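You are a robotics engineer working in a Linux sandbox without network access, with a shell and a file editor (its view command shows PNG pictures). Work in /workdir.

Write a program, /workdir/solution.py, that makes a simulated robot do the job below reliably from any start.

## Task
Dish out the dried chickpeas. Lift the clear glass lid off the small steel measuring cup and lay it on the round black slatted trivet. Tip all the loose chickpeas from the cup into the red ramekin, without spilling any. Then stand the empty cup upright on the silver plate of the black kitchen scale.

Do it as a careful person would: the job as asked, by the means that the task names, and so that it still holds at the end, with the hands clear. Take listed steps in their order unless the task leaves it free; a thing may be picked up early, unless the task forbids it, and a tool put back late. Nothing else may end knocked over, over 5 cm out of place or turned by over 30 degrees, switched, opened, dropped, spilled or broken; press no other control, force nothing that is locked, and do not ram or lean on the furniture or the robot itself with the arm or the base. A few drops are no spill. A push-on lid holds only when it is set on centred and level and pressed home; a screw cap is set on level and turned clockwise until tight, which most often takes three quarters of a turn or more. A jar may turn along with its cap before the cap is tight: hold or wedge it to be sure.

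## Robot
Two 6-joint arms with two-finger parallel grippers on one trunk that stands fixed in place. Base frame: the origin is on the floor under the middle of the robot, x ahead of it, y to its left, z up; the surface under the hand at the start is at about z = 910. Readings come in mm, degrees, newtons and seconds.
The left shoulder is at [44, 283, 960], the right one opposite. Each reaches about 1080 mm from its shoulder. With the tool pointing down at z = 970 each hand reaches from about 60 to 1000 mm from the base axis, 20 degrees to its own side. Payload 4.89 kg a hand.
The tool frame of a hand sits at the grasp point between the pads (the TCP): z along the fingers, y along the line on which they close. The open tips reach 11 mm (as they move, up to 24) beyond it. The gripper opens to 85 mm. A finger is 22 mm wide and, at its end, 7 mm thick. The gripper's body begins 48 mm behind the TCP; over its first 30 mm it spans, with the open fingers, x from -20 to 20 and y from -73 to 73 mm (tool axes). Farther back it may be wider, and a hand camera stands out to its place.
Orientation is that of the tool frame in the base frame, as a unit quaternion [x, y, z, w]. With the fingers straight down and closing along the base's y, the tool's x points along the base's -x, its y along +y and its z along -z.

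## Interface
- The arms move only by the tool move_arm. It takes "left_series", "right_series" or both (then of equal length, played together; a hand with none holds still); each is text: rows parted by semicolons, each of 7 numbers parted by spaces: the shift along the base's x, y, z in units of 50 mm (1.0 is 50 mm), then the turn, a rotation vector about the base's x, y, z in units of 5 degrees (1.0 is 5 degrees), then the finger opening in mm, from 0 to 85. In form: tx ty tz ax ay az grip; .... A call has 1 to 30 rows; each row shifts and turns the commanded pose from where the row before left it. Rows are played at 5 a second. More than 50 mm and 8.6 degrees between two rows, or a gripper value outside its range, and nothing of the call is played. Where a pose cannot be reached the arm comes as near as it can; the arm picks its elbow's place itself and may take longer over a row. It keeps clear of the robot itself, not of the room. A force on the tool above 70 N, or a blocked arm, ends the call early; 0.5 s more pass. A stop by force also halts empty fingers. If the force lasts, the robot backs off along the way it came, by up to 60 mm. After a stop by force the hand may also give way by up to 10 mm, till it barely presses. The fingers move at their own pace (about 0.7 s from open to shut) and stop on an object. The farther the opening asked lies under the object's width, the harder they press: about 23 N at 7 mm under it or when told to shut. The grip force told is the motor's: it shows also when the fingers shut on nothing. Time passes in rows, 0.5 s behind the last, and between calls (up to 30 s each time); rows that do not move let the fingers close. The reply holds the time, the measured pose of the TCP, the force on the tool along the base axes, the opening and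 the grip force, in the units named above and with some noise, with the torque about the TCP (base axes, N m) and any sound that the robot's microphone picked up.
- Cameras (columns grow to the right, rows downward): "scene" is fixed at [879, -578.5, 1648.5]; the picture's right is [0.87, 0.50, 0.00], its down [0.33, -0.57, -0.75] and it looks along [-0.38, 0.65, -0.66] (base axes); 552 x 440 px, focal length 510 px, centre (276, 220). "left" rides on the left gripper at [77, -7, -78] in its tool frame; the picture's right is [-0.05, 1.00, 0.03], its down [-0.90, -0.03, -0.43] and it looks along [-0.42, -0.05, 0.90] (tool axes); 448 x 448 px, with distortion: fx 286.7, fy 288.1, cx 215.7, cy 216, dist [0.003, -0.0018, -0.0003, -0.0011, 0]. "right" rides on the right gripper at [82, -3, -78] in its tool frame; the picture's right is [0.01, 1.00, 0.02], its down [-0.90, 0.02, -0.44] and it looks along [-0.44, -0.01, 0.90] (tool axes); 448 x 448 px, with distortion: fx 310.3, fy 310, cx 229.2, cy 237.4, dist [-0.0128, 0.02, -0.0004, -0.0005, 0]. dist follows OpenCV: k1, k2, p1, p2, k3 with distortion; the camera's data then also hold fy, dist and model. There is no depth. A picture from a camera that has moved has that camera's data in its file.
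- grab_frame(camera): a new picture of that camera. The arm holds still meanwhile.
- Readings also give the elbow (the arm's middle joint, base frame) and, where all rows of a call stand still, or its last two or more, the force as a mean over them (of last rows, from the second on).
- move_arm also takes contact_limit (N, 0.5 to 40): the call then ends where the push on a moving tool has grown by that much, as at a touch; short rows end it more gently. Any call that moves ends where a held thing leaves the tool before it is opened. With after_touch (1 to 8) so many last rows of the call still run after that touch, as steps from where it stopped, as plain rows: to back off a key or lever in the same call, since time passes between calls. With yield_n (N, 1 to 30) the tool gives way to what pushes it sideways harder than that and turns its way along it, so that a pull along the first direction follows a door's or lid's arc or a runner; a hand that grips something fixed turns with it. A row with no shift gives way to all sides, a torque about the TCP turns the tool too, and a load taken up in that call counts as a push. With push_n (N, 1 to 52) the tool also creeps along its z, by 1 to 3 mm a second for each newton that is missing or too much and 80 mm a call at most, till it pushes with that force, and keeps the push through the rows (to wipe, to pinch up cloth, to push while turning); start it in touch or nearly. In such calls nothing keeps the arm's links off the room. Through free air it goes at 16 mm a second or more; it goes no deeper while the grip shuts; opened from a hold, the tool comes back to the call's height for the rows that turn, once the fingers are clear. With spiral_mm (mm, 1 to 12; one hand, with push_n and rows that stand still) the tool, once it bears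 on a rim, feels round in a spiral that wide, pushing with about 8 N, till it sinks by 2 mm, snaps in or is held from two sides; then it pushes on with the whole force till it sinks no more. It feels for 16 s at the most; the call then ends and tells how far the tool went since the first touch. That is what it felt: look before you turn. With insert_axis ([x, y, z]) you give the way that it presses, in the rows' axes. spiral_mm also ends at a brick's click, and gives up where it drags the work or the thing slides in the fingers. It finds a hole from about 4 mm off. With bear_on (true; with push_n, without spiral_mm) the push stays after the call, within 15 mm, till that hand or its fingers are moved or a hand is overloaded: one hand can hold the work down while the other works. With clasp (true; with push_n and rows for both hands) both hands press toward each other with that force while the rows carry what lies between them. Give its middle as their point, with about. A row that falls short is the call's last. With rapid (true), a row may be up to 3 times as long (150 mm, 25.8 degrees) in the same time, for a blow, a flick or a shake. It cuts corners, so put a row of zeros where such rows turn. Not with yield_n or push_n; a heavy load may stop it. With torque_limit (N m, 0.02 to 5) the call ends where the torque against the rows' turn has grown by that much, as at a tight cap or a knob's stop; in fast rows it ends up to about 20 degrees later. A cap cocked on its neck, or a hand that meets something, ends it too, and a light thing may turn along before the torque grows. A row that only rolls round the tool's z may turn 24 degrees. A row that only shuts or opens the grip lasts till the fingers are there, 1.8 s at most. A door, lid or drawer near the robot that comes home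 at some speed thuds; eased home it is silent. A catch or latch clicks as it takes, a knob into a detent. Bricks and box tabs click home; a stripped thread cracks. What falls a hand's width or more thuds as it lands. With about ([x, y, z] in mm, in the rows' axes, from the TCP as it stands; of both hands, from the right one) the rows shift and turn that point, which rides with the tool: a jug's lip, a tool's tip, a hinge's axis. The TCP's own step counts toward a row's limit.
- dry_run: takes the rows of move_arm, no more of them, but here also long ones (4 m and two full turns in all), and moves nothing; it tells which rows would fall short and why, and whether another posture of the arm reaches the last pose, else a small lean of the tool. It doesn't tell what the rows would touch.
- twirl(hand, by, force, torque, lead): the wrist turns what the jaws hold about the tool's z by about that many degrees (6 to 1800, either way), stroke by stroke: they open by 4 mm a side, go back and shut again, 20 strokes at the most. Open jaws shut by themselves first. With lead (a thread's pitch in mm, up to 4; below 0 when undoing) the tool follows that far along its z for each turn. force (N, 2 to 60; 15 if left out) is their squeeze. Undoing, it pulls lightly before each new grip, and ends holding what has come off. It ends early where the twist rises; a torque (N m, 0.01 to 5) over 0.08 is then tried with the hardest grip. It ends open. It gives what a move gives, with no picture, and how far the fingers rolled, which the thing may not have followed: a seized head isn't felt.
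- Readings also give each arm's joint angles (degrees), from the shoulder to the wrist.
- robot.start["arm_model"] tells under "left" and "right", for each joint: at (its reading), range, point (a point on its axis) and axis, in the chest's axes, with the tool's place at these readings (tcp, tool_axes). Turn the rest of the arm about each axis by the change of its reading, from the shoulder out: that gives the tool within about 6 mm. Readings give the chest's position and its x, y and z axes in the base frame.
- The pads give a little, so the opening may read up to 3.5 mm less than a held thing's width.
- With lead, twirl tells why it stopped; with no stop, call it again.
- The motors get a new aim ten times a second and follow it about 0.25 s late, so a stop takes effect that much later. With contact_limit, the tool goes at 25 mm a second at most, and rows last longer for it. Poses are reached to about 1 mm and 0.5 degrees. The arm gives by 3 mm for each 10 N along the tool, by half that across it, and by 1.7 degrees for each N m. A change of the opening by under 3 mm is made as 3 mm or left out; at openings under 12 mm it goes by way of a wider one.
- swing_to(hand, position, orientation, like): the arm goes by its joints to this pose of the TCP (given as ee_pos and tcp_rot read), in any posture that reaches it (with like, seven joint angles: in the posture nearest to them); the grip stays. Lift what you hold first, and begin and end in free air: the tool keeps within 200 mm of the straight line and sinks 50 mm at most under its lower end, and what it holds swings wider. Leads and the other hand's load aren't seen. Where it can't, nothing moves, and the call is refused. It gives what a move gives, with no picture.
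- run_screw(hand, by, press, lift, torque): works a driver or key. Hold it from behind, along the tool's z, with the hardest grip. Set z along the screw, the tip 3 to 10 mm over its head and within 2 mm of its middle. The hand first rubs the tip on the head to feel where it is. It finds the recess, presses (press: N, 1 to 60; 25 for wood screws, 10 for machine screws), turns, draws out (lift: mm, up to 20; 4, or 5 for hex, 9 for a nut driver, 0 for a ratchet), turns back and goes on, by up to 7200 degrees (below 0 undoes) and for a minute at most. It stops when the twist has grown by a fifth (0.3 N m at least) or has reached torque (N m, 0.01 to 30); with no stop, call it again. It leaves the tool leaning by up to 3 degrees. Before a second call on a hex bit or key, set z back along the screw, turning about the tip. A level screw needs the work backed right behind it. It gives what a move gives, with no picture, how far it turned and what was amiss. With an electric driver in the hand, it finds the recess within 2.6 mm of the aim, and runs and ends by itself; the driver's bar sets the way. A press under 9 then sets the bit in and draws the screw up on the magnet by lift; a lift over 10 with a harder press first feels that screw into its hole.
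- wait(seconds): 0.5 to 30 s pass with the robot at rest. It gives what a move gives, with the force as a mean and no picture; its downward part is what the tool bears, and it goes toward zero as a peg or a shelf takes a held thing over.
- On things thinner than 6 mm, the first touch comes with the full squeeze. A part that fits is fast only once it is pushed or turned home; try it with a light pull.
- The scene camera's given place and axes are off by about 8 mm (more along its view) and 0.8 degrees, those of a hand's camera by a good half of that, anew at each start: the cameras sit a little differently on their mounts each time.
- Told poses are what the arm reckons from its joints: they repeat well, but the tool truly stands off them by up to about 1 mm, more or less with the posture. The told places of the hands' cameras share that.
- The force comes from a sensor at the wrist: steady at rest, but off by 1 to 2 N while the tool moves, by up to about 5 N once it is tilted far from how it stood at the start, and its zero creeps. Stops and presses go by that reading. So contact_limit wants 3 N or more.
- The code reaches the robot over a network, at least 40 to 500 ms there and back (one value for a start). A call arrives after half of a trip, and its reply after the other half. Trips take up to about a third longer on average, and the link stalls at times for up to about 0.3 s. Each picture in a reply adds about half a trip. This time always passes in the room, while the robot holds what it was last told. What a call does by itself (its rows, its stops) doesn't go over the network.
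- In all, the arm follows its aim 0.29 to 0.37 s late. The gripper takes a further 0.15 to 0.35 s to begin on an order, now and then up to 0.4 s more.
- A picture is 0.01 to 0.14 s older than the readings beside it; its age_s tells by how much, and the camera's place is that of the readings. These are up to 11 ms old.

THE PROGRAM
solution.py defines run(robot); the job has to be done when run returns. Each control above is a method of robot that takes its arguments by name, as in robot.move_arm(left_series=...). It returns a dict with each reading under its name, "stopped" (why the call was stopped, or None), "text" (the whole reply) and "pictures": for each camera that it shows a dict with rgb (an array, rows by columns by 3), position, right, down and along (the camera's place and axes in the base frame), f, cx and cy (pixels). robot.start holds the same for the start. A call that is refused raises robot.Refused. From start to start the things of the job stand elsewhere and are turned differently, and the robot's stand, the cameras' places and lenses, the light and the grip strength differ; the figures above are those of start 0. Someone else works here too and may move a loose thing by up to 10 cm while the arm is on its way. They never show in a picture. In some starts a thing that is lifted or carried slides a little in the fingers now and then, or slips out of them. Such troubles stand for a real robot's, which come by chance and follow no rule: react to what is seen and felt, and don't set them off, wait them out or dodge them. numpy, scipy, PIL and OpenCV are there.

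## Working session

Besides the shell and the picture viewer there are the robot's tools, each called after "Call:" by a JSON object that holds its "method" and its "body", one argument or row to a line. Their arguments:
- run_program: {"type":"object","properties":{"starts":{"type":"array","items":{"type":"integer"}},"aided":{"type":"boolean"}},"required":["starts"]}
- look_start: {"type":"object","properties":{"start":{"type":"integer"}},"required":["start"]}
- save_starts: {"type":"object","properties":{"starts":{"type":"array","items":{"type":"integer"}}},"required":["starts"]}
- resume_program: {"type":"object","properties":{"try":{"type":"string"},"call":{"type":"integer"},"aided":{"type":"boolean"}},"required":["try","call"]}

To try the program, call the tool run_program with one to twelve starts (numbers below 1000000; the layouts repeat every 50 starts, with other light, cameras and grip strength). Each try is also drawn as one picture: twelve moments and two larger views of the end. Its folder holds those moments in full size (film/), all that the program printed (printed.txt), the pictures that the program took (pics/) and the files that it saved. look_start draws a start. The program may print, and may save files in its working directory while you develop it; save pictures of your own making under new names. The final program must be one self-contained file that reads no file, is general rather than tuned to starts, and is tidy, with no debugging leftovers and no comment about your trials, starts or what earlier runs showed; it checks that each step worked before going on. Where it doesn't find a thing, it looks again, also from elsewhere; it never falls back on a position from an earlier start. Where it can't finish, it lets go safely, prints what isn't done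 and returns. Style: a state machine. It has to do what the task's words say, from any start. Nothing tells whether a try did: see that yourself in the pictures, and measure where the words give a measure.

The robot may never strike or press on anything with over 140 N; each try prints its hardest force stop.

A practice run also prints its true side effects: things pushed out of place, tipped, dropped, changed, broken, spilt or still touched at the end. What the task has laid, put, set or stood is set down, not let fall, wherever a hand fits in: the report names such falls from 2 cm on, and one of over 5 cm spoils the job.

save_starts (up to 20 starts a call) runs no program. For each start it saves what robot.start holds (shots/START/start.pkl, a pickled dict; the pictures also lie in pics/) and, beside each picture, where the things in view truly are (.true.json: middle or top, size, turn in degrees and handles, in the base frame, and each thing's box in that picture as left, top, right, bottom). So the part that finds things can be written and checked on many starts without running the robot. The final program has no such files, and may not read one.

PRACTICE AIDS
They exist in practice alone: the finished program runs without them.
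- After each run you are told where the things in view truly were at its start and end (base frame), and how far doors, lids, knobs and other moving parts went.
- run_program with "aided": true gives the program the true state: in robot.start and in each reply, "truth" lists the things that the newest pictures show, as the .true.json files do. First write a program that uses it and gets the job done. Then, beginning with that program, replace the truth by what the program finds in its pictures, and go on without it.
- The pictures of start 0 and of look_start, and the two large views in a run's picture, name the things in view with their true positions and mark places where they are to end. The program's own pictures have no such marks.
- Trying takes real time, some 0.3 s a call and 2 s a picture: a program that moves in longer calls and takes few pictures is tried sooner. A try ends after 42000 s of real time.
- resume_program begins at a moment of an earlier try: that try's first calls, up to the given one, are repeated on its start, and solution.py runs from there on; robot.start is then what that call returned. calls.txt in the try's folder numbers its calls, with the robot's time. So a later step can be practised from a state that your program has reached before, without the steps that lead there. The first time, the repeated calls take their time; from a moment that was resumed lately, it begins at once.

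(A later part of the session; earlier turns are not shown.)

Call:
{"method": "run_program", "body": {
  "starts": [2,3,4,6,7,8,9,10,11,13,16,19],
  "aided": true
}}

```text
start 2: the program ran to its end; ended at 120 s after 70 calls; force stops 0; side effects: none; picture: runs/005_start2/film.png
truly, at the start (base frame, mm): glass jar lid middle [489.0, -66.0, 965.0], turned -93.0 degrees; trivet top [523.0, 90.0, 922.0], turned -179.0 degrees; measuring cup middle [486.0, -108.0, 930.0], turned -93.0 degrees; ramekin middle [722.0, 57.0, 927.0], turned 83.0 degrees; scale plate top [927.0, -215.0, 924.0], turned -102.0 degrees; trivet middle [523.0, 90.0, 913.0], turned -179.0 degrees; coconut oil bowl middle [491.0, -307.0, 939.0], turned -93.0 degrees; coconut oil lump middle [481.0, -294.0, 917.0]; coconut oil lump middle [474.0, -325.0, 915.0]; lavender bottle cap middle [530.0, -390.0, 965.0], turned -74.0 degrees; coconut oil lump middle [513.0, -318.0, 917.0]; coconut oil lump middle [501.0, -333.0, 916.0]
truly, at the end (base frame, mm): glass jar lid middle [522.0, 90.0, 931.0], turned -93.0 degrees; trivet top [523.0, 90.0, 922.0], turned -179.0 degrees; measuring cup middle [921.0, -256.0, 950.0], turned -97.0 degrees; ramekin middle [722.0, 57.0, 927.0], turned 83.0 degrees; scale plate top [927.0, -215.0, 924.0], turned -102.0 degrees; kitchen scale middle [905.0, -210.0, 914.0], turned -102.0 degrees; scale tare button middle [845.0, -245.0, 924.0], slid to -0.0 (shut 0.0, open 2.0); scale power button middle [864.0, -153.0, 924.0], slid to -0.0 (shut 0.0, open 2.0); ribbed glass bowl middle [648.0, -212.0, 949.0], turned -106.0 degrees; shea butter bowl middle [625.0, -380.0, 939.0], turned -83.0 degrees; beeswax jar middle [971.0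, -579.0, 949.0], turned -103.0 degrees; pot holder middle [548.0, 372.0, 910.0], turned -121.0 degrees; coconut oil bowl middle [491.0, -307.0, 939.0], turned -93.0 degrees
truly, parts that move: scale power button slides from 0 (shut) to 2 (open) mm: -0 at the start, -0 to -0 on the way, -0 at the end; scale tare button slides from 0 (shut) to 2 (open) mm: -0 at the start, -0 to -0 on the way, -0 at the end; hot plate dial turns from 0 (shut) to 165 (open) degrees: 0 at the start, 0 to 0 on the way, 0 at the end; top island chest drawer slides from 0 (shut) to 475 (open) mm: 0 at the start, 0 to 0 on the way, 0 at the end
58.5 [523.  90. 944.] err 13.0 gap 79.2 22.9 Fz -2.2  inhand [ 1.1  0.2 13. ] tilt 0 stopped in row 9 (left hand): the force on the tool changed by as much as was asked; the commanded pose now li [('stopped in row 9 (left hand)', "the force on the tool changed by as much as was asked; the commanded pose now lies on the row's line, as far along as the tool got")]
l  59.8 [523.  90. 944.] err 0.1 gap 85.2 0.0 Fz -0.1   
l  61.2 [ 523.   90. 1034.] err 0.5 gap 85.2 0.0 Fz -0.6   
l  64.6 [ 329.  480. 1250.] err 1.3 gap 85.2 0.1 Fz -0.5   
r cuplook 69.0 [ 468.  -98. 1049.] err 2.0 gap 85.2 0.0 Fz -0.5   
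r cuplook 70.8 [ 455. -110. 1018.] err 1.6 gap 85.2 0.0 Fz 0.1   
r  71.9 [469. -90. 974.] err 1.9 gap 85.2 0.2 Fz 0.1   
r in 74.2 [487. -64. 950.] err 2.0 gap 85.2 0.0 Fz -0.3   
r grip 75.8 [487. -64. 950.] err 1.9 gap 79.2 22.8 Fz 0.8  inhand [-37.8  23.2 -16.9] tilt 0  
r lift 78.1 [ 488.  -63. 1013.] err 2.4 gap 79.2 22.9 Fz -2.0  inhand [-37.5  23.3 -16.5] tilt 0  
r carry 81.0 [ 683.  -45. 1013.] err 2.2 gap 79.2 22.5 Fz -2.1  inhand [-37.3  23.  -17.5] tilt 0  
pour plan 130.0 20.0 0.0 24.240715014938274
r topour 83.7 [ 756.   17. 1012.] err 2.6 gap 79.2 22.9 Fz -2.4  inhand [-36.8  23.6 -16.5] tilt 0  
r tilt60 89.6 [ 747.   28. 1003.] err 2.1 gap 79.2 22.6 Fz -0.1  inhand [-37.1  23.5 -17.5] tilt 60  
r tilt90 93.5 [734.  43. 994.] err 2.5 gap 79.2 22.9 Fz 2.3  inhand [-37.4  23.8 -16.6] tilt 90  
r tilt115 100.0 [724.  55. 994.] err 1.0 gap 79.2 22.4 Fz 4.2  inhand [-37.   23.6 -16.5] tilt 115  
r back 103.9 [ 752.   22. 1009.] err 1.4 gap 79.2 22.8 Fz -1.6  inhand [-37.4  23.7 -17.1] tilt 45  
r back 106.9 [ 756.   17. 1013.] err 1.6 gap 79.2 22.3 Fz -2.7  inhand [-37.6  23.4 -16.4] tilt 0  
r scalelook 110.6 [ 856. -299. 1024.] err 0.7 gap 79.2 22.9 Fz -0.5  inhand [-36.8  23.5 -16.2] tilt 0  
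r over 112.9 [ 927. -214.  983.] err 1.5 gap 79.2 22.8 Fz -0.6  inhand [-37.2  23.3 -16. ] tilt 0  
r set 115.6 [ 926. -214.  969.] err 10.5 gap 79.2 22.4 Fz 0.1  inhand [-36.9  23.2 -16.4] tilt 0 stopped in row 10 (right hand): the force on the tool changed by as much as was asked; the commanded pose now  [('stopped in row 10 (right hand)', "the force on the tool changed by as much as was asked; the commanded pose now lies on the row's line, as far along as the tool got")]
r  116.9 [ 926. -214.  969.] err 0.1 gap 85.2 0.1 Fz 0.0   
r  118.7 [ 910. -233. 1018.] err 0.8 gap 85.2 0.0 Fz -0.9   
r end 119.8 [ 911. -233. 1057.] err 0.7 gap 85.2 0.1 Fz -1.0

start 3: the program ran to its end; ended at 147 s after 70 calls; force stops 0; side effects: none; picture: runs/005_start3/film.png
truly, at the start (base frame, mm): glass jar lid middle [410.0, -59.0, 966.0], turned -96.0 degrees; trivet top [479.0, 140.0, 923.0], turned 160.0 degrees; measuring cup middle [405.0, -101.0, 931.0], turned -96.0 degrees; ramekin middle [686.0, 36.0, 928.0], turned -178.0 degrees; scale plate top [822.0, -220.0, 925.0], turned -112.0 degrees; ribbed glass bowl middle [522.0, -191.0, 950.0], turned -132.0 degrees; coconut oil bowl middle [401.0, -300.0, 940.0], turned -96.0 degrees; coconut oil lump middle [392.0, -286.0, 918.0]; coconut oil lump middle [422.0, -312.0, 918.0]; coconut oil lump middle [383.0, -317.0, 916.0]; coconut oil lump middle [410.0, -326.0, 917.0]; trivet middle [479.0, 140.0, 914.0], turned 160.0 degrees; lavender bottle cap middle [412.0, -444.0, 966.0], turned -123.0 degrees; shea butter bowl middle [530.0, -379.0, 940.0], turned -86.0 degrees; tea tree bottle cap middle [465.0, -456.0, 966.0], turned -49.0 degrees; shea butter lump middle [516.0, -361.0, 916.0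]
truly, at the end (base frame, mm): glass jar lid middle [479.0, 140.0, 932.0], turned -96.0 degrees; trivet top [479.0, 140.0, 923.0], turned 160.0 degrees; measuring cup middle [816.0, -260.0, 951.0], turned -97.0 degrees; ramekin middle [686.0, 36.0, 928.0], turned -178.0 degrees; scale plate top [822.0, -220.0, 925.0], turned -112.0 degrees; kitchen scale middle [802.0, -212.0, 915.0], turned -112.0 degrees; scale tare button middle [736.0, -236.0, 925.0], slid to -0.0 (shut 0.0, open 2.0); scale power button middle [771.0, -149.0, 925.0], slid to -0.0 (shut 0.0, open 2.0); ribbed glass bowl middle [522.0, -191.0, 950.0], turned -132.0 degrees; shea butter bowl middle [530.0, -379.0, 940.0], turned -86.0 degrees; beeswax jar middle [866.0, -595.0, 950.0], turned -106.0 degrees; tea tree bottle cap middle [465.0, -456.0, 966.0], turned -49.0 degrees; tea tree oil bottle middle [465.0, -456.0, 937.0], turned -49.0 degrees; coconut oil bowl middle [401.0, -300.0, 940.0], turned -96.0 degrees; coconut oil lump middle [410.0, -326.0, 917.0]
truly, parts that move: scale power button slides from 0 (shut) to 2 (open) mm: -0 at the start, -0 to -0 on the way, -0 at the end; scale tare button slides from 0 (shut) to 2 (open) mm: -0 at the start, -0 to -0 on the way, -0 at the end; hot plate dial turns from 0 (shut) to 165 (open) degrees: 0 at the start, 0 to 0 on the way, 0 at the end
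et 74.0 [479. 140. 944.] err 11.6 gap 78.8 23.4 Fz 1.2  inhand [-0.7  0.3 11.6] tilt 0 stopped in row 10 (left hand): the force on the tool changed by as much as was asked; the commanded pose now l [('stopped in row 10 (left hand)', "the force on the tool changed by as much as was asked; the commanded pose now lies on the row's line, as far along as the tool got")]
l  75.7 [479. 140. 944.] err 0.1 gap 85.1 0.0 Fz 0.9   
l  77.5 [ 479.  140. 1035.] err 0.4 gap 85.1 0.0 Fz 1.3   
l  81.3 [ 329.  479. 1250.] err 1.4 gap 85.1 0.0 Fz 0.9   
r cuplook 86.1 [ 387.  -91. 1051.] err 3.2 gap 85.1 0.1 Fz -0.1   
r cuplook 88.9 [ 373. -101. 1019.] err 2.8 gap 85.1 0.0 Fz 0.6   
r  90.8 [388. -82. 975.] err 2.7 gap 85.1 0.0 Fz 0.5   
r in 93.5 [408. -57. 951.] err 2.3 gap 85.1 0.0 Fz 0.8   
r grip 95.3 [408. -57. 952.] err 2.4 gap 79.2 24.2 Fz 2.0  inhand [-38.   22.8 -15.7] tilt 0  
r lift 97.9 [ 408.  -57. 1015.] err 2.6 gap 79.2 24.0 Fz -1.1  inhand [-37.5  23.1 -15.5] tilt 0  
r carry 102.1 [ 646.  -66. 1015.] err 2.6 gap 79.2 23.7 Fz -1.3  inhand [-38.   23.4 -15.7] tilt 0  
pour plan 120.0 0.0 0.0 26.430325428564856
r topour 105.9 [ 712.   -9. 1015.] err 2.1 gap 79.2 23.4 Fz -4.2  inhand [-37.7  22.8 -15.3] tilt 0  
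r tilt60 110.6 [ 704.    4. 1006.] err 3.1 gap 79.2 24.1 Fz -0.3  inhand [-37.1  22.5 -15.2] tilt 60  
r tilt90 115.6 [695.  20. 996.] err 2.8 gap 79.2 23.6 Fz 1.3  inhand [-37.9  23.  -15.1] tilt 90  
r tilt115 122.5 [687.  35. 995.] err 2.9 gap 79.2 23.6 Fz 3.1  inhand [-37.5  22.4 -15.3] tilt 115  
r back 127.2 [ 708.   -2. 1011.] err 2.6 gap 79.2 24.1 Fz -2.1  inhand [-37.8  22.8 -14.6] tilt 44  
r back 131.1 [ 712.   -9. 1015.] err 2.3 gap 79.2 23.2 Fz -4.6  inhand [-37.4  23.3 -15.5] tilt 1  
r scalelook 134.7 [ 750. -303. 1025.] err 2.1 gap 79.2 23.7 Fz -0.5  inhand [-37.4  23.3 -15. ] tilt 1  
r over 137.9 [ 822. -218.  984.] err 2.0 gap 79.2 23.7 Fz 0.5  inhand [-38.1  22.6 -15.7] tilt 0  
r set 141.3 [ 822. -218.  971.] err 11.5 gap 79.2 23.9 Fz 1.6  inhand [-37.6  23.3 -16.1] tilt 0 stopped in row 10 (right hand): the force on the tool changed by as much as was asked; the commanded pose now  [('stopped in row 10 (right hand)', "the force on the tool changed by as much as was asked; the commanded pose now lies on the row's line, as far along as the tool got")]
r  142.9 [ 822. -218.  971.] err 0.5 gap 85.1 0.1 Fz 0.6   
r  145.2 [ 806. -237. 1019.] err 1.1 gap 85.1 0.0 Fz 0.1   
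r end 146.6 [ 806. -237. 1059.] err 0.7 gap 85.1 0.1 Fz -0.3

start 4: the program ran to its end; ended at 144 s after 81 calls; force stops 0; side effects: none; picture: runs/005_start4/film.png
truly, at the start (base frame, mm): glass jar lid middle [441.0, -33.0, 975.0], turned -86.0 degrees; trivet top [464.0, 211.0, 932.0], turned -91.0 degrees; measuring cup middle [444.0, -75.0, 940.0], turned -86.0 degrees; ramekin middle [623.0, 103.0, 937.0], turned 120.0 degrees; scale plate top [875.0, -89.0, 934.0], turned -75.0 degrees; trivet middle [464.0, 211.0, 923.0], turned -91.0 degrees; coconut oil bowl middle [472.0, -272.0, 948.0], turned -86.0 degrees; coconut oil lump middle [461.0, -260.0, 927.0]; lavender bottle cap middle [484.0, -371.0, 975.0], turned -27.0 degrees; coconut oil lump middle [457.0, -292.0, 925.0]; coconut oil lump middle [495.0, -280.0, 927.0]; hot plate dial middle [642.0, 311.0, 982.0], turned to 0.0 degrees (shut 0.0, open 165.0); coconut oil lump middle [485.0, -297.0, 926.0]; ribbed glass bowl middle [610.0, -173.0, 959.0], turned -97.0 degrees
truly, at the end (base frame, mm): glass jar lid middle [464.0, 211.0, 941.0], turned -82.0 degrees; trivet top [464.0, 211.0, 932.0], turned -91.0 degrees; measuring cup middle [876.0, -131.0, 960.0], turned -87.0 degrees; ramekin middle [623.0, 103.0, 937.0], turned 120.0 degrees; scale plate top [875.0, -89.0, 934.0], turned -75.0 degrees; kitchen scale middle [853.0, -95.0, 924.0], turned -75.0 degrees; scale tare button middle [815.0, -153.0, 934.0], slid to -0.0 (shut 0.0, open 2.0); scale power button middle [791.0, -62.0, 934.0], slid to -0.0 (shut 0.0, open 2.0); ribbed glass bowl middle [610.0, -173.0, 959.0], turned -97.0 degrees; pot holder middle [442.0, 448.0, 920.0], turned -135.0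 degrees; shea butter bowl middle [614.0, -328.0, 948.0], turned -76.0 degrees; shea butter lump middle [630.0, -345.0, 926.0]; shea butter lump middle [601.0, -335.0, 927.0]; tea tree bottle cap middle [535.0, -384.0, 975.0], turned -84.0 degrees; trivet middle [464.0, 211.0, 923.0], turned -91.0 degrees; coconut oil bowl middle [472.0, -272.0, 948.0], turned -86.0 degrees
truly, parts that move: hot plate dial turns from 0 (shut) to 165 (open) degrees: 0 at the start, 0 to 0 on the way, 0 at the end; scale power button slides from 0 (shut) to 2 (open) mm: -0 at the start, -0 to -0 on the way, -0 at the end; scale tare button slides from 0 (shut) to 2 (open) mm: -0 at the start, -0 to -0 on the way, -0 at the end; top island chest drawer slides from 0 (shut) to 475 (open) mm: 0 at the start, 0 to 0 on the way, 0 at the end
grip 82.7 [442. -32. 961.] err 1.1 gap 78.8 43.0 Fz 1.0  inhand [-38.5  22.  -16.6] tilt 0  
r lift 84.8 [ 441.  -33. 1024.] err 0.5 gap 55.4 0.2 Fz -0.9  inhand [-73.8  36.3  41.1] tilt 0 stopped in row 8 (right hand): the held thing left the tool; the commanded pose is now the measured one [('stopped in row 8 (right hand)', 'the held thing left the tool; the commanded pose is now the measured one')]
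r lost 87.0 [ 441.  -33. 1024.] err 0.1 gap 55.4 0.1 Fz -1.1   
r  88.6 [ 442.  -33. 1024.] err 0.1 gap 85.0 0.1 Fz -1.0   
r  89.7 [ 441.  -33. 1064.] err 0.5 gap 85.0 0.0 Fz -0.7   
r cuplook 91.3 [ 441.  -74. 1028.] err 0.5 gap 85.0 0.0 Fz -0.7   
r  92.8 [447. -50. 984.] err 0.2 gap 85.0 0.0 Fz -0.9   
r in 95.2 [455. -20. 960.] err 0.1 gap 85.0 0.0 Fz -0.6   
r grip 96.7 [455. -20. 960.] err 0.2 gap 79.2 42.9 Fz 0.7  inhand [-37.8  22.3 -16.5] tilt 0  
r lift 99.1 [ 455.  -19. 1024.] err 0.5 gap 79.2 42.6 Fz -2.7  inhand [-37.8  22.2 -17.1] tilt 0  
r carry 101.7 [ 5.860e+02 -1.000e+00  1.024e+03] err 0.3 gap 79.2 42.8 Fz -1.5  inhand [-38.4  22.  -16.3] tilt 0  
pour plan 190.0 60.0 0.0 30.808303775108243
r topour 105.5 [ 676.  112. 1024.] err 0.3 gap 79.2 42.4 Fz -1.3  inhand [-37.8  22.4 -17.1] tilt 0  
r tilt60 111.6 [ 662.  110. 1014.] err 0.4 gap 79.2 42.9 Fz -0.6  inhand [-37.5  22.4 -16.4] tilt 60  
r tilt90 115.8 [ 644.  107. 1004.] err 0.5 gap 79.2 42.9 Fz -1.2  inhand [-37.1  22.3 -16.5] tilt 90  
r tilt115 122.5 [ 626.  105. 1004.] err 1.3 gap 79.2 43.1 Fz -1.1  inhand [-37.4  21.9 -15.8] tilt 115  
r back 126.8 [ 669.  112. 1019.] err 0.9 gap 79.2 42.1 Fz -1.8  inhand [-37.1  22.7 -16.5] tilt 45  
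r back 130.0 [ 675.  113. 1024.] err 1.1 gap 79.2 42.5 Fz -1.4  inhand [-38.2  22.2 -15.7] tilt 1  
r scalelook 133.8 [ 828. -188. 1034.] err 1.0 gap 79.2 42.5 Fz -1.3  inhand [-37.7  22.5 -16.6] tilt 0  
r over 136.5 [874. -88. 994.] err 1.4 gap 78.0 43.2 Fz -1.2  inhand [-40.   20.  -17.4] tilt 1  
r set 139.4 [874. -88. 980.] err 11.6 gap 78.0 42.7 Fz 0.2  inhand [-39.4  19.6 -18.2] tilt 1 stopped in row 10 (right hand): the force on the tool changed by as much as was asked; the commanded pose now  [('stopped in row 10 (right hand)', "the force on the tool changed by as much as was asked; the commanded pose now lies on the row's line, as far along as the tool got")]
r  140.8 [874. -88. 980.] err 0.0 gap 85.0 0.1 Fz 0.2   
r  142.8 [ 864. -110. 1028.] err 0.6 gap 85.0 0.0 Fz -1.8   
r end 144.1 [ 864. -110. 1069.] err 0.7 gap 85.0 0.1 Fz -1.2

start 6: the program ran to its end; ended at 133 s after 70 calls; force stops 0; side effects: none; picture: runs/005_start6/film.png
truly, at the start (base frame, mm): glass jar lid middle [403.0, 20.0, 966.0], turned -84.0 degrees; trivet top [418.0, 275.0, 923.0], turned 17.0 degrees; measuring cup middle [408.0, -22.0, 931.0], turned -84.0 degrees; ramekin middle [517.0, 115.0, 928.0], turned 2.0 degrees; scale plate top [850.0, -21.0, 925.0], turned -84.0 degrees; hot plate dial middle [591.0, 371.0, 973.0], turned to 0.0 degrees (shut 0.0, open 165.0); ribbed glass bowl middle [533.0, -98.0, 950.0], turned -113.0 degrees; coconut oil bowl middle [444.0, -217.0, 940.0], turned -84.0 degrees; trivet middle [418.0, 275.0, 914.0], turned 17.0 degrees; coconut oil lump middle [432.0, -206.0, 918.0]; coconut oil lump middle [430.0, -238.0, 916.0]; coconut oil lump middle [467.0, -225.0, 918.0]; lavender bottle cap middle [496.0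, -293.0, 966.0], turned -65.0 degrees; coconut oil lump middle [458.0, -242.0, 917.0]; shallow saucepan middle [667.0, 488.0, 1022.0], turned 136.0 degrees; lavender oil bottle middle [496.0, -293.0, 937.0], turned -65.0 degrees
truly, at the end (base frame, mm): glass jar lid middle [419.0, 276.0, 932.0], turned -84.0 degrees; trivet top [418.0, 275.0, 923.0], turned 17.0 degrees; measuring cup middle [850.0, -64.0, 951.0], turned -88.0 degrees; ramekin middle [517.0, 115.0, 928.0], turned 2.0 degrees; scale plate top [850.0, -21.0, 925.0], turned -84.0 degrees; kitchen scale middle [828.0, -23.0, 915.0], turned -84.0 degrees; scale power button middle [772.0, 19.0, 925.0], slid to -0.0 (shut 0.0, open 2.0); ribbed glass bowl middle [533.0, -98.0, 950.0], turned -113.0 degrees; pot holder middle [383.0, 553.0, 911.0], turned -88.0 degrees; shea butter bowl middle [588.0, -268.0, 940.0], turned -74.0 degrees; shea butter lump middle [575.0, -275.0, 919.0]; hot plate dial middle [591.0, 371.0, 973.0], turned to 0.0 degrees (shut 0.0, open 165.0); trivet middle [418.0, 275.0, 914.0], turned 17.0 degrees; beeswax jar middle [961.0, -409.0, 950.0], turned -94.0 degrees; shallow saucepan middle [667.0, 488.0, 1022.0], turned 136.0 degrees; coconut oil bowl middle [444.0, -217.0, 940.0], turned -84.0 degrees
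truly, parts that move: hot plate dial turns from 0 (shut) to 165 (open) degrees: 0 at the start, 0 to 0 on the way, 0 at the end; scale tare button slides from 0 (shut) to 2 (open) mm: -0 at the start, -0 to -0 on the way, -0 at the end; scale power button slides from 0 (shut) to 2 (open) mm: -0 at the start, -0 to -0 on the way, -0 at the end; top island chest drawer slides from 0 (shut) to 475 (open) mm: 0 at the start, 0 to 0 on the way, 0 at the end
 0  
l set 65.8 [419. 275. 944.] err 11.7 gap 78.8 43.8 Fz -1.5  inhand [ 0.   0.6 11.7] tilt 0 stopped in row 10 (left hand): the force on the tool changed by as much as was asked; the commanded pose now l [('stopped in row 10 (left hand)', "the force on the tool changed by as much as was asked; the commanded pose now lies on the row's line, as far along as the tool got")]
l  67.2 [419. 275. 944.] err 0.3 gap 85.3 0.1 Fz 0.6   
l  68.8 [ 419.  275. 1034.] err 0.7 gap 85.3 0.1 Fz -0.7   
l  71.6 [ 330.  480. 1250.] err 0.4 gap 85.3 0.1 Fz -0.1   
r cuplook 76.2 [ 383.  -12. 1052.] err 2.0 gap 85.3 0.0 Fz -0.2   
r cuplook 78.4 [ 379.  -28. 1020.] err 2.0 gap 85.3 0.1 Fz 0.1   
r  79.9 [389.  -7. 976.] err 2.0 gap 85.3 0.1 Fz 0.3   
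r in 82.4 [404.  22. 952.] err 2.4 gap 85.3 0.0 Fz 0.1   
r grip 84.1 [404.  22. 952.] err 2.3 gap 79.1 43.6 Fz 0.6  inhand [-39.2  22.2 -17.3] tilt 0  
r lift 86.5 [ 403.   22. 1016.] err 1.7 gap 79.1 43.4 Fz -1.5  inhand [-39.1  22.6 -17.8] tilt 0  
r carry 88.7 [ 480.   13. 1015.] err 1.8 gap 79.1 44.1 Fz -0.5  inhand [-38.9  21.9 -17.2] tilt 0  
pour plan 170.0 20.0 0.0 27.3797247797346
r topour 93.3 [ 570.  107. 1016.] err 1.5 gap 79.1 43.7 Fz -0.8  inhand [-40.   23.  -17.1] tilt 0  
r tilt60 99.4 [ 555.  110. 1006.] err 2.0 gap 79.1 43.4 Fz -1.0  inhand [-39.2  22.3 -16.3] tilt 60  
r tilt90 103.7 [537. 112. 997.] err 1.9 gap 79.1 44.0 Fz 0.1  inhand [-38.7  22.6 -17.2] tilt 90  
r tilt115 110.3 [520. 115. 996.] err 1.6 gap 79.1 44.1 Fz 0.8  inhand [-38.8  22.4 -16.9] tilt 115  
r back 114.7 [ 562.  107. 1011.] err 1.4 gap 79.1 44.0 Fz -1.6  inhand [-38.8  22.5 -16.2] tilt 45  
r back 118.0 [ 569.  106. 1016.] err 1.9 gap 79.1 44.2 Fz -1.0  inhand [-38.8  23.  -16.8] tilt 0  
r scalelook 121.7 [ 794. -116. 1026.] err 2.1 gap 79.1 43.8 Fz -1.0  inhand [-39.9  22.5 -17.4] tilt 0  
r over 124.4 [849. -20. 986.] err 1.8 gap 79.1 43.7 Fz -0.6  inhand [-39.9  23.1 -16.8] tilt 0  
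r set 127.6 [849. -20. 972.] err 12.1 gap 79.1 44.3 Fz 0.4  inhand [-39.2  22.7 -17.4] tilt 0 stopped in row 11 (right hand): the force on the tool changed by as much as was asked; the commanded pose now  [('stopped in row 11 (right hand)', "the force on the tool changed by as much as was asked; the commanded pose now lies on the row's line, as far along as the tool got")]
r  129.1 [849. -20. 972.] err 0.0 gap 85.3 0.0 Fz -0.1   
r  131.2 [ 837.  -41. 1020.] err 0.6 gap 85.3 0.1 Fz 0.7   
r end 132.4 [ 837.  -42. 1060.] err 0.6 gap 85.3 0.1 Fz -0.5

start 7: the program ran to its end; ended at 124 s after 70 calls; force stops 0; side effects: none; picture: runs/005_start7/film.png
truly, at the start (base frame, mm): glass jar lid middle [421.0, -41.0, 976.0], turned -94.0 degrees; trivet top [443.0, 114.0, 933.0], turned -90.0 degrees; measuring cup middle [418.0, -83.0, 941.0], turned -94.0 degrees; ramekin middle [647.0, 32.0, 938.0], turned 81.0 degrees; scale plate top [824.0, -172.0, 935.0], turned -85.0 degrees; coconut oil bowl middle [419.0, -281.0, 950.0], turned -94.0 degrees; lavender bottle cap middle [422.0, -375.0, 976.0], turned -96.0 degrees; trivet middle [443.0, 114.0, 924.0], turned -90.0 degrees; ribbed glass bowl middle [550.0, -197.0, 960.0], turned -56.0 degrees; coconut oil lump middle [409.0, -268.0, 928.0]; coconut oil lump middle [441.0, -293.0, 928.0]; coconut oil lump middle [402.0, -300.0, 926.0]; tea tree bottle cap middle [459.0, -422.0, 976.0], turned -81.0 degrees; coconut oil lump middle [429.0, -308.0, 927.0]; lavender oil bottle middle [422.0, -375.0, 947.0], turned -96.0 degrees; hot plate dial middle [667.0, 273.0, 983.0], turned to 0.0 degrees (shut 0.0, open 165.0)
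truly, at the end (base frame, mm): glass jar lid middle [443.0, 114.0, 942.0], turned -94.0 degrees; trivet top [443.0, 114.0, 933.0], turned -90.0 degrees; measuring cup middle [822.0, -214.0, 961.0], turned -93.0 degrees; ramekin middle [647.0, 32.0, 938.0], turned 81.0 degrees; scale plate top [824.0, -172.0, 935.0], turned -85.0 degrees; kitchen scale middle [802.0, -174.0, 925.0], turned -85.0 degrees; scale tare button middle [754.0, -225.0, 935.0], slid to -0.0 (shut 0.0, open 2.0); scale power button middle [746.0, -131.0, 935.0], slid to -0.0 (shut 0.0, open 2.0); ribbed glass bowl middle [550.0, -197.0, 960.0], turned -56.0 degrees; shea butter bowl middle [552.0, -356.0, 950.0], turned -84.0 degrees; pot holder middle [485.0, 417.0, 921.0], turned -102.0 degrees; beeswax jar middle [895.0, -561.0, 960.0], turned -104.0 degrees; coconut oil bowl middle [419.0, -281.0, 950.0], turned -94.0 degrees; coconut oil lump middle [409.0, -268.0, 928.0]; coconut oil lump middle [402.0, -300.0, 926.0]; lavender oil bottle middle [422.0, -375.0, 947.0], turned -96.0 degrees
truly, parts that move: hot plate dial turns from 0 (shut) to 165 (open) degrees: 0 at the start, 0 to 0 on the way, 0 at the end; scale power button slides from 0 (shut) to 2 (open) mm: -0 at the start, -0 to -0 on the way, -0 at the end; scale tare button slides from 0 (shut) to 2 (open) mm: -0 at the start, -0 to -0 on the way, -0 at the end
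 62.1 [443. 114. 953.] err 11.0 gap 79.2 22.7 Fz -1.6  inhand [ 0.9  0.2 11. ] tilt 0 stopped in row 10 (left hand): the force on the tool changed by as much as was asked; the commanded pose now l [('stopped in row 10 (left hand)', "the force on the tool changed by as much as was asked; the commanded pose now lies on the row's line, as far along as the tool got")]
l  63.7 [443. 114. 953.] err 0.1 gap 85.1 0.1 Fz 0.2   
l  65.3 [ 443.  114. 1045.] err 0.6 gap 85.1 0.0 Fz -0.6   
l  68.6 [ 329.  480. 1249.] err 0.9 gap 85.1 0.0 Fz -0.2   
r cuplook 73.2 [ 400.  -73. 1061.] err 2.0 gap 85.1 0.1 Fz 1.0   
r cuplook 75.1 [ 388.  -84. 1029.] err 1.8 gap 85.1 0.0 Fz 2.1   
r  76.5 [402. -65. 984.] err 1.9 gap 85.1 0.2 Fz 2.4   
r in 78.9 [420. -39. 960.] err 2.0 gap 85.1 0.0 Fz 3.1   
r grip 80.2 [420. -39. 961.] err 1.6 gap 79.2 22.6 Fz 2.6  inhand [-38.   22.5 -17.1] tilt 0  
r lift 82.6 [ 420.  -39. 1024.] err 2.0 gap 79.2 22.6 Fz 0.8  inhand [-37.4  22.7 -17.8] tilt 0  
r carry 85.8 [ 608.  -71. 1024.] err 1.7 gap 79.2 22.9 Fz 1.4  inhand [-37.8  22.5 -17.6] tilt 0  
pour plan 110.0 0.0 0.0 29.802029021841918
r topour 88.5 [ 664.  -18. 1024.] err 2.3 gap 79.2 22.9 Fz -1.1  inhand [-37.8  22.3 -17. ] tilt 0  
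r tilt60 92.9 [ 659.   -5. 1014.] err 1.8 gap 79.2 22.9 Fz -1.4  inhand [-37.7  23.2 -17.3] tilt 60  
r tilt90 97.0 [ 653.   13. 1005.] err 1.5 gap 79.2 23.0 Fz -1.2  inhand [-37.4  22.5 -17.9] tilt 90  
r tilt115 103.6 [ 648.   28. 1004.] err 0.9 gap 79.2 22.8 Fz -0.3  inhand [-38.   22.5 -18. ] tilt 115  
r back 107.9 [ 663.  -12. 1020.] err 0.4 gap 79.2 22.7 Fz -0.8  inhand [-37.4  23.1 -17.4] tilt 44  
r back 111.0 [ 666.  -18. 1024.] err 0.8 gap 79.2 23.0 Fz -1.8  inhand [-38.   22.4 -17. ] tilt 0  
r scalelook 114.2 [ 762. -262. 1034.] err 0.9 gap 79.2 22.4 Fz 1.4  inhand [-37.8  21.9 -16.8] tilt 1  
r over 116.7 [ 824. -171.  994.] err 1.1 gap 79.2 22.7 Fz 1.8  inhand [-37.8  22.7 -16.8] tilt 0  
r set 119.5 [ 824. -171.  980.] err 10.4 gap 79.2 22.8 Fz 3.2  inhand [-37.3  22.5 -17.3] tilt 0 stopped in row 10 (right hand): the force on the tool changed by as much as was asked; the commanded pose now  [('stopped in row 10 (right hand)', "the force on the tool changed by as much as was asked; the commanded pose now lies on the row's line, as far along as the tool got")]
r  121.1 [ 824. -171.  980.] err 0.0 gap 85.1 0.0 Fz 3.0   
r  123.0 [ 810. -192. 1029.] err 1.0 gap 85.1 0.0 Fz 2.3   
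r end 124.2 [ 810. -192. 1068.] err 0.8 gap 85.1 0.0 Fz 1.4

start 8: the program ran to its end; ended at 129 s after 70 calls; force stops 0; side effects: none; picture: runs/005_start8/film.png
truly, at the start (base frame, mm): glass jar lid middle [422.0, -34.0, 968.0], turned -84.0 degrees; trivet top [400.0, 160.0, 925.0], turned -177.0 degrees; measuring cup middle [426.0, -76.0, 933.0], turned -84.0 degrees; ramekin middle [581.0, 88.0, 930.0], turned 42.0 degrees; scale plate top [846.0, -63.0, 927.0], turned -74.0 degrees; trivet middle [400.0, 160.0, 916.0], turned -177.0 degrees; hot plate dial middle [607.0, 318.0, 975.0], turned to 0.0 degrees (shut 0.0, open 165.0); coconut oil bowl middle [463.0, -271.0, 942.0], turned -84.0 degrees; coconut oil lump middle [451.0, -260.0, 920.0]; ribbed glass bowl middle [599.0, -158.0, 952.0], turned -59.0 degrees; coconut oil lump middle [449.0, -292.0, 918.0]; lavender bottle cap middle [515.0, -347.0, 968.0], turned -65.0 degrees; coconut oil lump middle [486.0, -279.0, 920.0]; coconut oil lump middle [477.0, -295.0, 919.0]; pot holder middle [401.0, 443.0, 913.0], turned -61.0 degrees; tea tree bottle cap middle [493.0, -393.0, 968.0], turned -126.0 degrees
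truly, at the end (base frame, mm): glass jar lid middle [401.0, 160.0, 934.0], turned -84.0 degrees; trivet top [400.0, 160.0, 925.0], turned -177.0 degrees; measuring cup middle [853.0, -106.0, 953.0], turned -81.0 degrees; ramekin middle [581.0, 88.0, 930.0], turned 42.0 degrees; scale plate top [846.0, -63.0, 927.0], turned -74.0 degrees; kitchen scale middle [824.0, -69.0, 917.0], turned -74.0 degrees; scale power button middle [762.0, -38.0, 927.0], slid to -0.0 (shut 0.0, open 2.0); ribbed glass bowl middle [599.0, -158.0, 952.0], turned -59.0 degrees; pot holder middle [401.0, 443.0, 913.0], turned -61.0 degrees; shea butter bowl middle [608.0, -321.0, 942.0], turned -74.0 degrees; hot plate dial middle [607.0, 318.0, 975.0], turned to 0.0 degrees (shut 0.0, open 165.0); lavender bottle cap middle [515.0, -347.0, 968.0], turned -65.0 degrees; lavender oil bottle middle [515.0, -347.0, 939.0], turned -65.0 degrees; coconut oil bowl middle [463.0, -271.0, 942.0], turned -84.0 degrees
truly, parts that move: hot plate dial turns from 0 (shut) to 165 (open) degrees: 0 at the start, 0 to 0 on the way, 0 at the end; scale power button slides from 0 (shut) to 2 (open) mm: -0 at the start, -0 to -0 on the way, -0 at the end; scale tare button slides from 0 (shut) to 2 (open) mm: -0 at the start, -0 to -0 on the way, -0 at the end; top island chest drawer slides from 0 (shut) to 475 (open) mm: 0 at the start, 0 to 0 on the way, 0 at the end
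2 11.5] tilt 0  
l set 65.4 [400. 160. 945.] err 11.3 gap 78.8 24.6 Fz -1.3  inhand [-0.9 -0.  11.3] tilt 0 stopped in row 10 (left hand): the force on the tool changed by as much as was asked; the commanded pose now l [('stopped in row 10 (left hand)', "the force on the tool changed by as much as was asked; the commanded pose now lies on the row's line, as far along as the tool got")]
l  66.9 [400. 160. 945.] err 0.1 gap 85.0 0.1 Fz 0.4   
l  68.5 [ 400.  160. 1037.] err 0.3 gap 85.0 0.0 Fz 0.2   
l  71.6 [ 330.  480. 1249.] err 0.6 gap 85.0 0.1 Fz 0.1   
r cuplook 76.2 [ 400.  -66. 1053.] err 2.5 gap 85.0 0.0 Fz 1.9   
r cuplook 78.3 [ 396.  -82. 1021.] err 2.8 gap 85.0 0.0 Fz 2.3   
r  79.8 [406. -60. 977.] err 2.7 gap 85.0 0.1 Fz 2.3   
r in 82.3 [420. -31. 953.] err 2.7 gap 85.0 0.0 Fz 1.8   
r grip 83.7 [420. -31. 953.] err 2.7 gap 79.1 24.9 Fz 3.8  inhand [-38.5  23.4 -17.5] tilt 0  
r lift 86.2 [ 420.  -32. 1018.] err 2.6 gap 79.1 24.5 Fz 0.6  inhand [-38.3  23.6 -17.1] tilt 0  
r carry 88.9 [ 542.  -14. 1017.] err 2.0 gap 79.1 25.2 Fz 0.2  inhand [-38.1  23.7 -17. ] tilt 0  
pour plan 110.0 0.0 0.0 25.284917667289385
r topour 91.7 [ 598.   39. 1017.] err 2.4 gap 79.1 24.3 Fz 0.1  inhand [-38.3  23.1 -17.4] tilt 0  
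r tilt60 96.2 [ 594.   53. 1008.] err 2.6 gap 79.1 25.0 Fz 0.7  inhand [-39.6  23.1 -17.8] tilt 60  
r tilt90 100.5 [587.  70. 999.] err 2.5 gap 79.1 24.9 Fz 0.4  inhand [-39.7  23.1 -16.8] tilt 90  
r tilt115 107.1 [582.  85. 997.] err 1.0 gap 79.1 24.7 Fz 1.1  inhand [-39.7  23.1 -16.6] tilt 115  
r back 111.4 [ 597.   45. 1013.] err 1.4 gap 79.1 24.8 Fz 0.4  inhand [-39.4  23.1 -17.9] tilt 45  
r back 114.7 [ 600.   38. 1018.] err 1.3 gap 79.1 24.2 Fz 0.0  inhand [-38.7  23.  -17.7] tilt 0  
r scalelook 118.3 [ 808. -165. 1026.] err 1.1 gap 78.8 24.8 Fz 1.2  inhand [-39.5  21.4 -18.7] tilt 1  
r over 121.0 [846. -62. 987.] err 0.8 gap 78.8 24.8 Fz 1.1  inhand [-39.9  21.3 -18.6] tilt 1  
r set 124.0 [846. -62. 973.] err 10.7 gap 78.4 24.7 Fz 1.6  inhand [-39.6  21.9 -20.1] tilt 0 stopped in row 10 (right hand): the force on the tool changed by as much as was asked; the commanded pose now  [('stopped in row 10 (right hand)', "the force on the tool changed by as much as was asked; the commanded pose now lies on the row's line, as far along as the tool got")]
r  125.4 [846. -62. 973.] err 0.1 gap 85.0 0.0 Fz 2.2   
r  127.5 [ 838.  -86. 1021.] err 1.1 gap 85.0 0.1 Fz 0.6   
r end 128.7 [ 838.  -86. 1062.] err 1.2 gap 85.0 0.0 Fz 1.7

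start 9: the program ran to its end; ended at 127 s after 70 calls; force stops 0; side effects: none; picture: runs/005_start9/film.png
truly, at the start (base frame, mm): glass jar lid middle [405.0, 12.0, 965.0], turned -87.0 degrees; trivet top [424.0, 234.0, 923.0], turned -121.0 degrees; measuring cup middle [407.0, -30.0, 931.0], turned -87.0 degrees; ramekin middle [635.0, 174.0, 928.0], turned 78.0 degrees; scale plate top [844.0, -73.0, 925.0], turned -85.0 degrees; ribbed glass bowl middle [569.0, -89.0, 950.0], turned -119.0 degrees; coconut oil bowl middle [432.0, -227.0, 939.0], turned -87.0 degrees; coconut oil lump middle [421.0, -215.0, 918.0]; coconut oil lump middle [455.0, -236.0, 918.0]; coconut oil lump middle [445.0, -252.0, 917.0]; coconut oil lump middle [417.0, -247.0, 916.0]; trivet middle [424.0, 234.0, 914.0], turned -121.0 degrees; lavender bottle cap middle [436.0, -338.0, 966.0], turned -36.0 degrees; shea butter bowl middle [574.0, -285.0, 939.0], turned -77.0 degrees; shea butter lump middle [573.0, -274.0, 914.0]; tea tree bottle cap middle [493.0, -360.0, 966.0], turned -79.0 degrees
truly, at the end (base frame, mm): glass jar lid middle [424.0, 235.0, 931.0], turned -87.0 degrees; trivet top [424.0, 234.0, 923.0], turned -121.0 degrees; measuring cup middle [851.0, -112.0, 950.0], turned -86.0 degrees; ramekin middle [635.0, 174.0, 928.0], turned 78.0 degrees; scale plate top [844.0, -73.0, 925.0], turned -85.0 degrees; kitchen scale middle [822.0, -75.0, 915.0], turned -85.0 degrees; scale tare button middle [774.0, -126.0, 924.0], slid to -0.0 (shut 0.0, open 2.0); scale power button middle [766.0, -33.0, 924.0], slid to -0.0 (shut 0.0, open 2.0); ribbed glass bowl middle [569.0, -89.0, 950.0], turned -119.0 degrees; shea butter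 bowl middle [574.0, -285.0, 939.0], turned -77.0 degrees; pot holder middle [420.0, 504.0, 911.0], turned -77.0 degrees; beeswax jar middle [938.0, -447.0, 950.0], turned -97.0 degrees; top island chest drawer middle [555.0, -201.0, 776.0], slid to 0.0 (shut 0.0, open 475.0); hot plate dial middle [612.0, 353.0, 973.0], turned to 0.0 degrees (shut 0.0, open 165.0); trivet middle [424.0, 234.0, 914.0], turned -121.0 degrees
truly, parts that move: hot plate dial turns from 0 (shut) to 165 (open) degrees: 0 at the start, 0 to 0 on the way, 0 at the end; scale tare button slides from 0 (shut) to 2 (open) mm: -0 at the start, -0 to -0 on the way, -0 at the end; scale power button slides from 0 (shut) to 2 (open) mm: -0 at the start, -0 to -0 on the way, -0 at the end; top island chest drawer slides from 0 (shut) to 475 (open) mm: 0 at the start, 0 to 0 on the way, 0 at the end
2 42.3 Fz -1.5  inhand [-0.2  0.3 11.1] tilt 0 stopped in row 10 (left hand): the force on the tool changed by as much as was asked; the commanded pose now l [('stopped in row 10 (left hand)', "the force on the tool changed by as much as was asked; the commanded pose now lies on the row's line, as far along as the tool got")]
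l  63.3 [424. 235. 943.] err 0.1 gap 85.2 0.1 Fz 0.4   
l  64.9 [ 424.  235. 1035.] err 0.2 gap 85.2 0.1 Fz -0.1   
l  67.6 [ 330.  480. 1250.] err 0.5 gap 85.2 0.1 Fz 0.1   
r cuplook 72.2 [ 385.  -20. 1052.] err 1.4 gap 85.2 0.1 Fz -0.9   
r cuplook 74.2 [ 377.  -35. 1019.] err 1.4 gap 85.2 0.0 Fz -1.4   
r  75.5 [389. -15. 976.] err 1.1 gap 85.2 0.0 Fz -2.0   
r in 77.9 [404.  13. 952.] err 0.9 gap 85.2 0.1 Fz -1.6   
r grip 79.3 [404.  13. 952.] err 1.0 gap 79.2 41.3 Fz -1.1  inhand [-37.9  22.7 -15.7] tilt 0  
r lift 81.7 [ 404.   13. 1015.] err 1.0 gap 79.2 41.8 Fz -2.8  inhand [-37.7  22.2 -16.6] tilt 0  
r carry 85.0 [ 597.   71. 1015.] err 1.0 gap 79.2 41.9 Fz -2.8  inhand [-37.2  22.9 -16.5] tilt 0  
pour plan 150.0 20.0 0.0 14.203093361632433
r topour 88.8 [ 682.  148. 1015.] err 1.4 gap 79.2 41.9 Fz -1.9  inhand [-38.1  23.  -15.7] tilt 0  
r tilt60 94.8 [ 669.  155. 1006.] err 1.2 gap 79.2 42.2 Fz -0.9  inhand [-37.5  22.6 -16.4] tilt 60  
r tilt90 99.0 [653. 165. 996.] err 1.3 gap 79.2 42.1 Fz -0.9  inhand [-37.9  22.6 -16.1] tilt 90  
r tilt115 105.6 [640. 171. 996.] err 2.3 gap 79.2 41.5 Fz -0.4  inhand [-38.3  23.1 -16.3] tilt 111  
r back 109.7 [ 677.  149. 1012.] err 2.6 gap 79.2 41.4 Fz -1.5  inhand [-38.1  22.9 -15.9] tilt 41  
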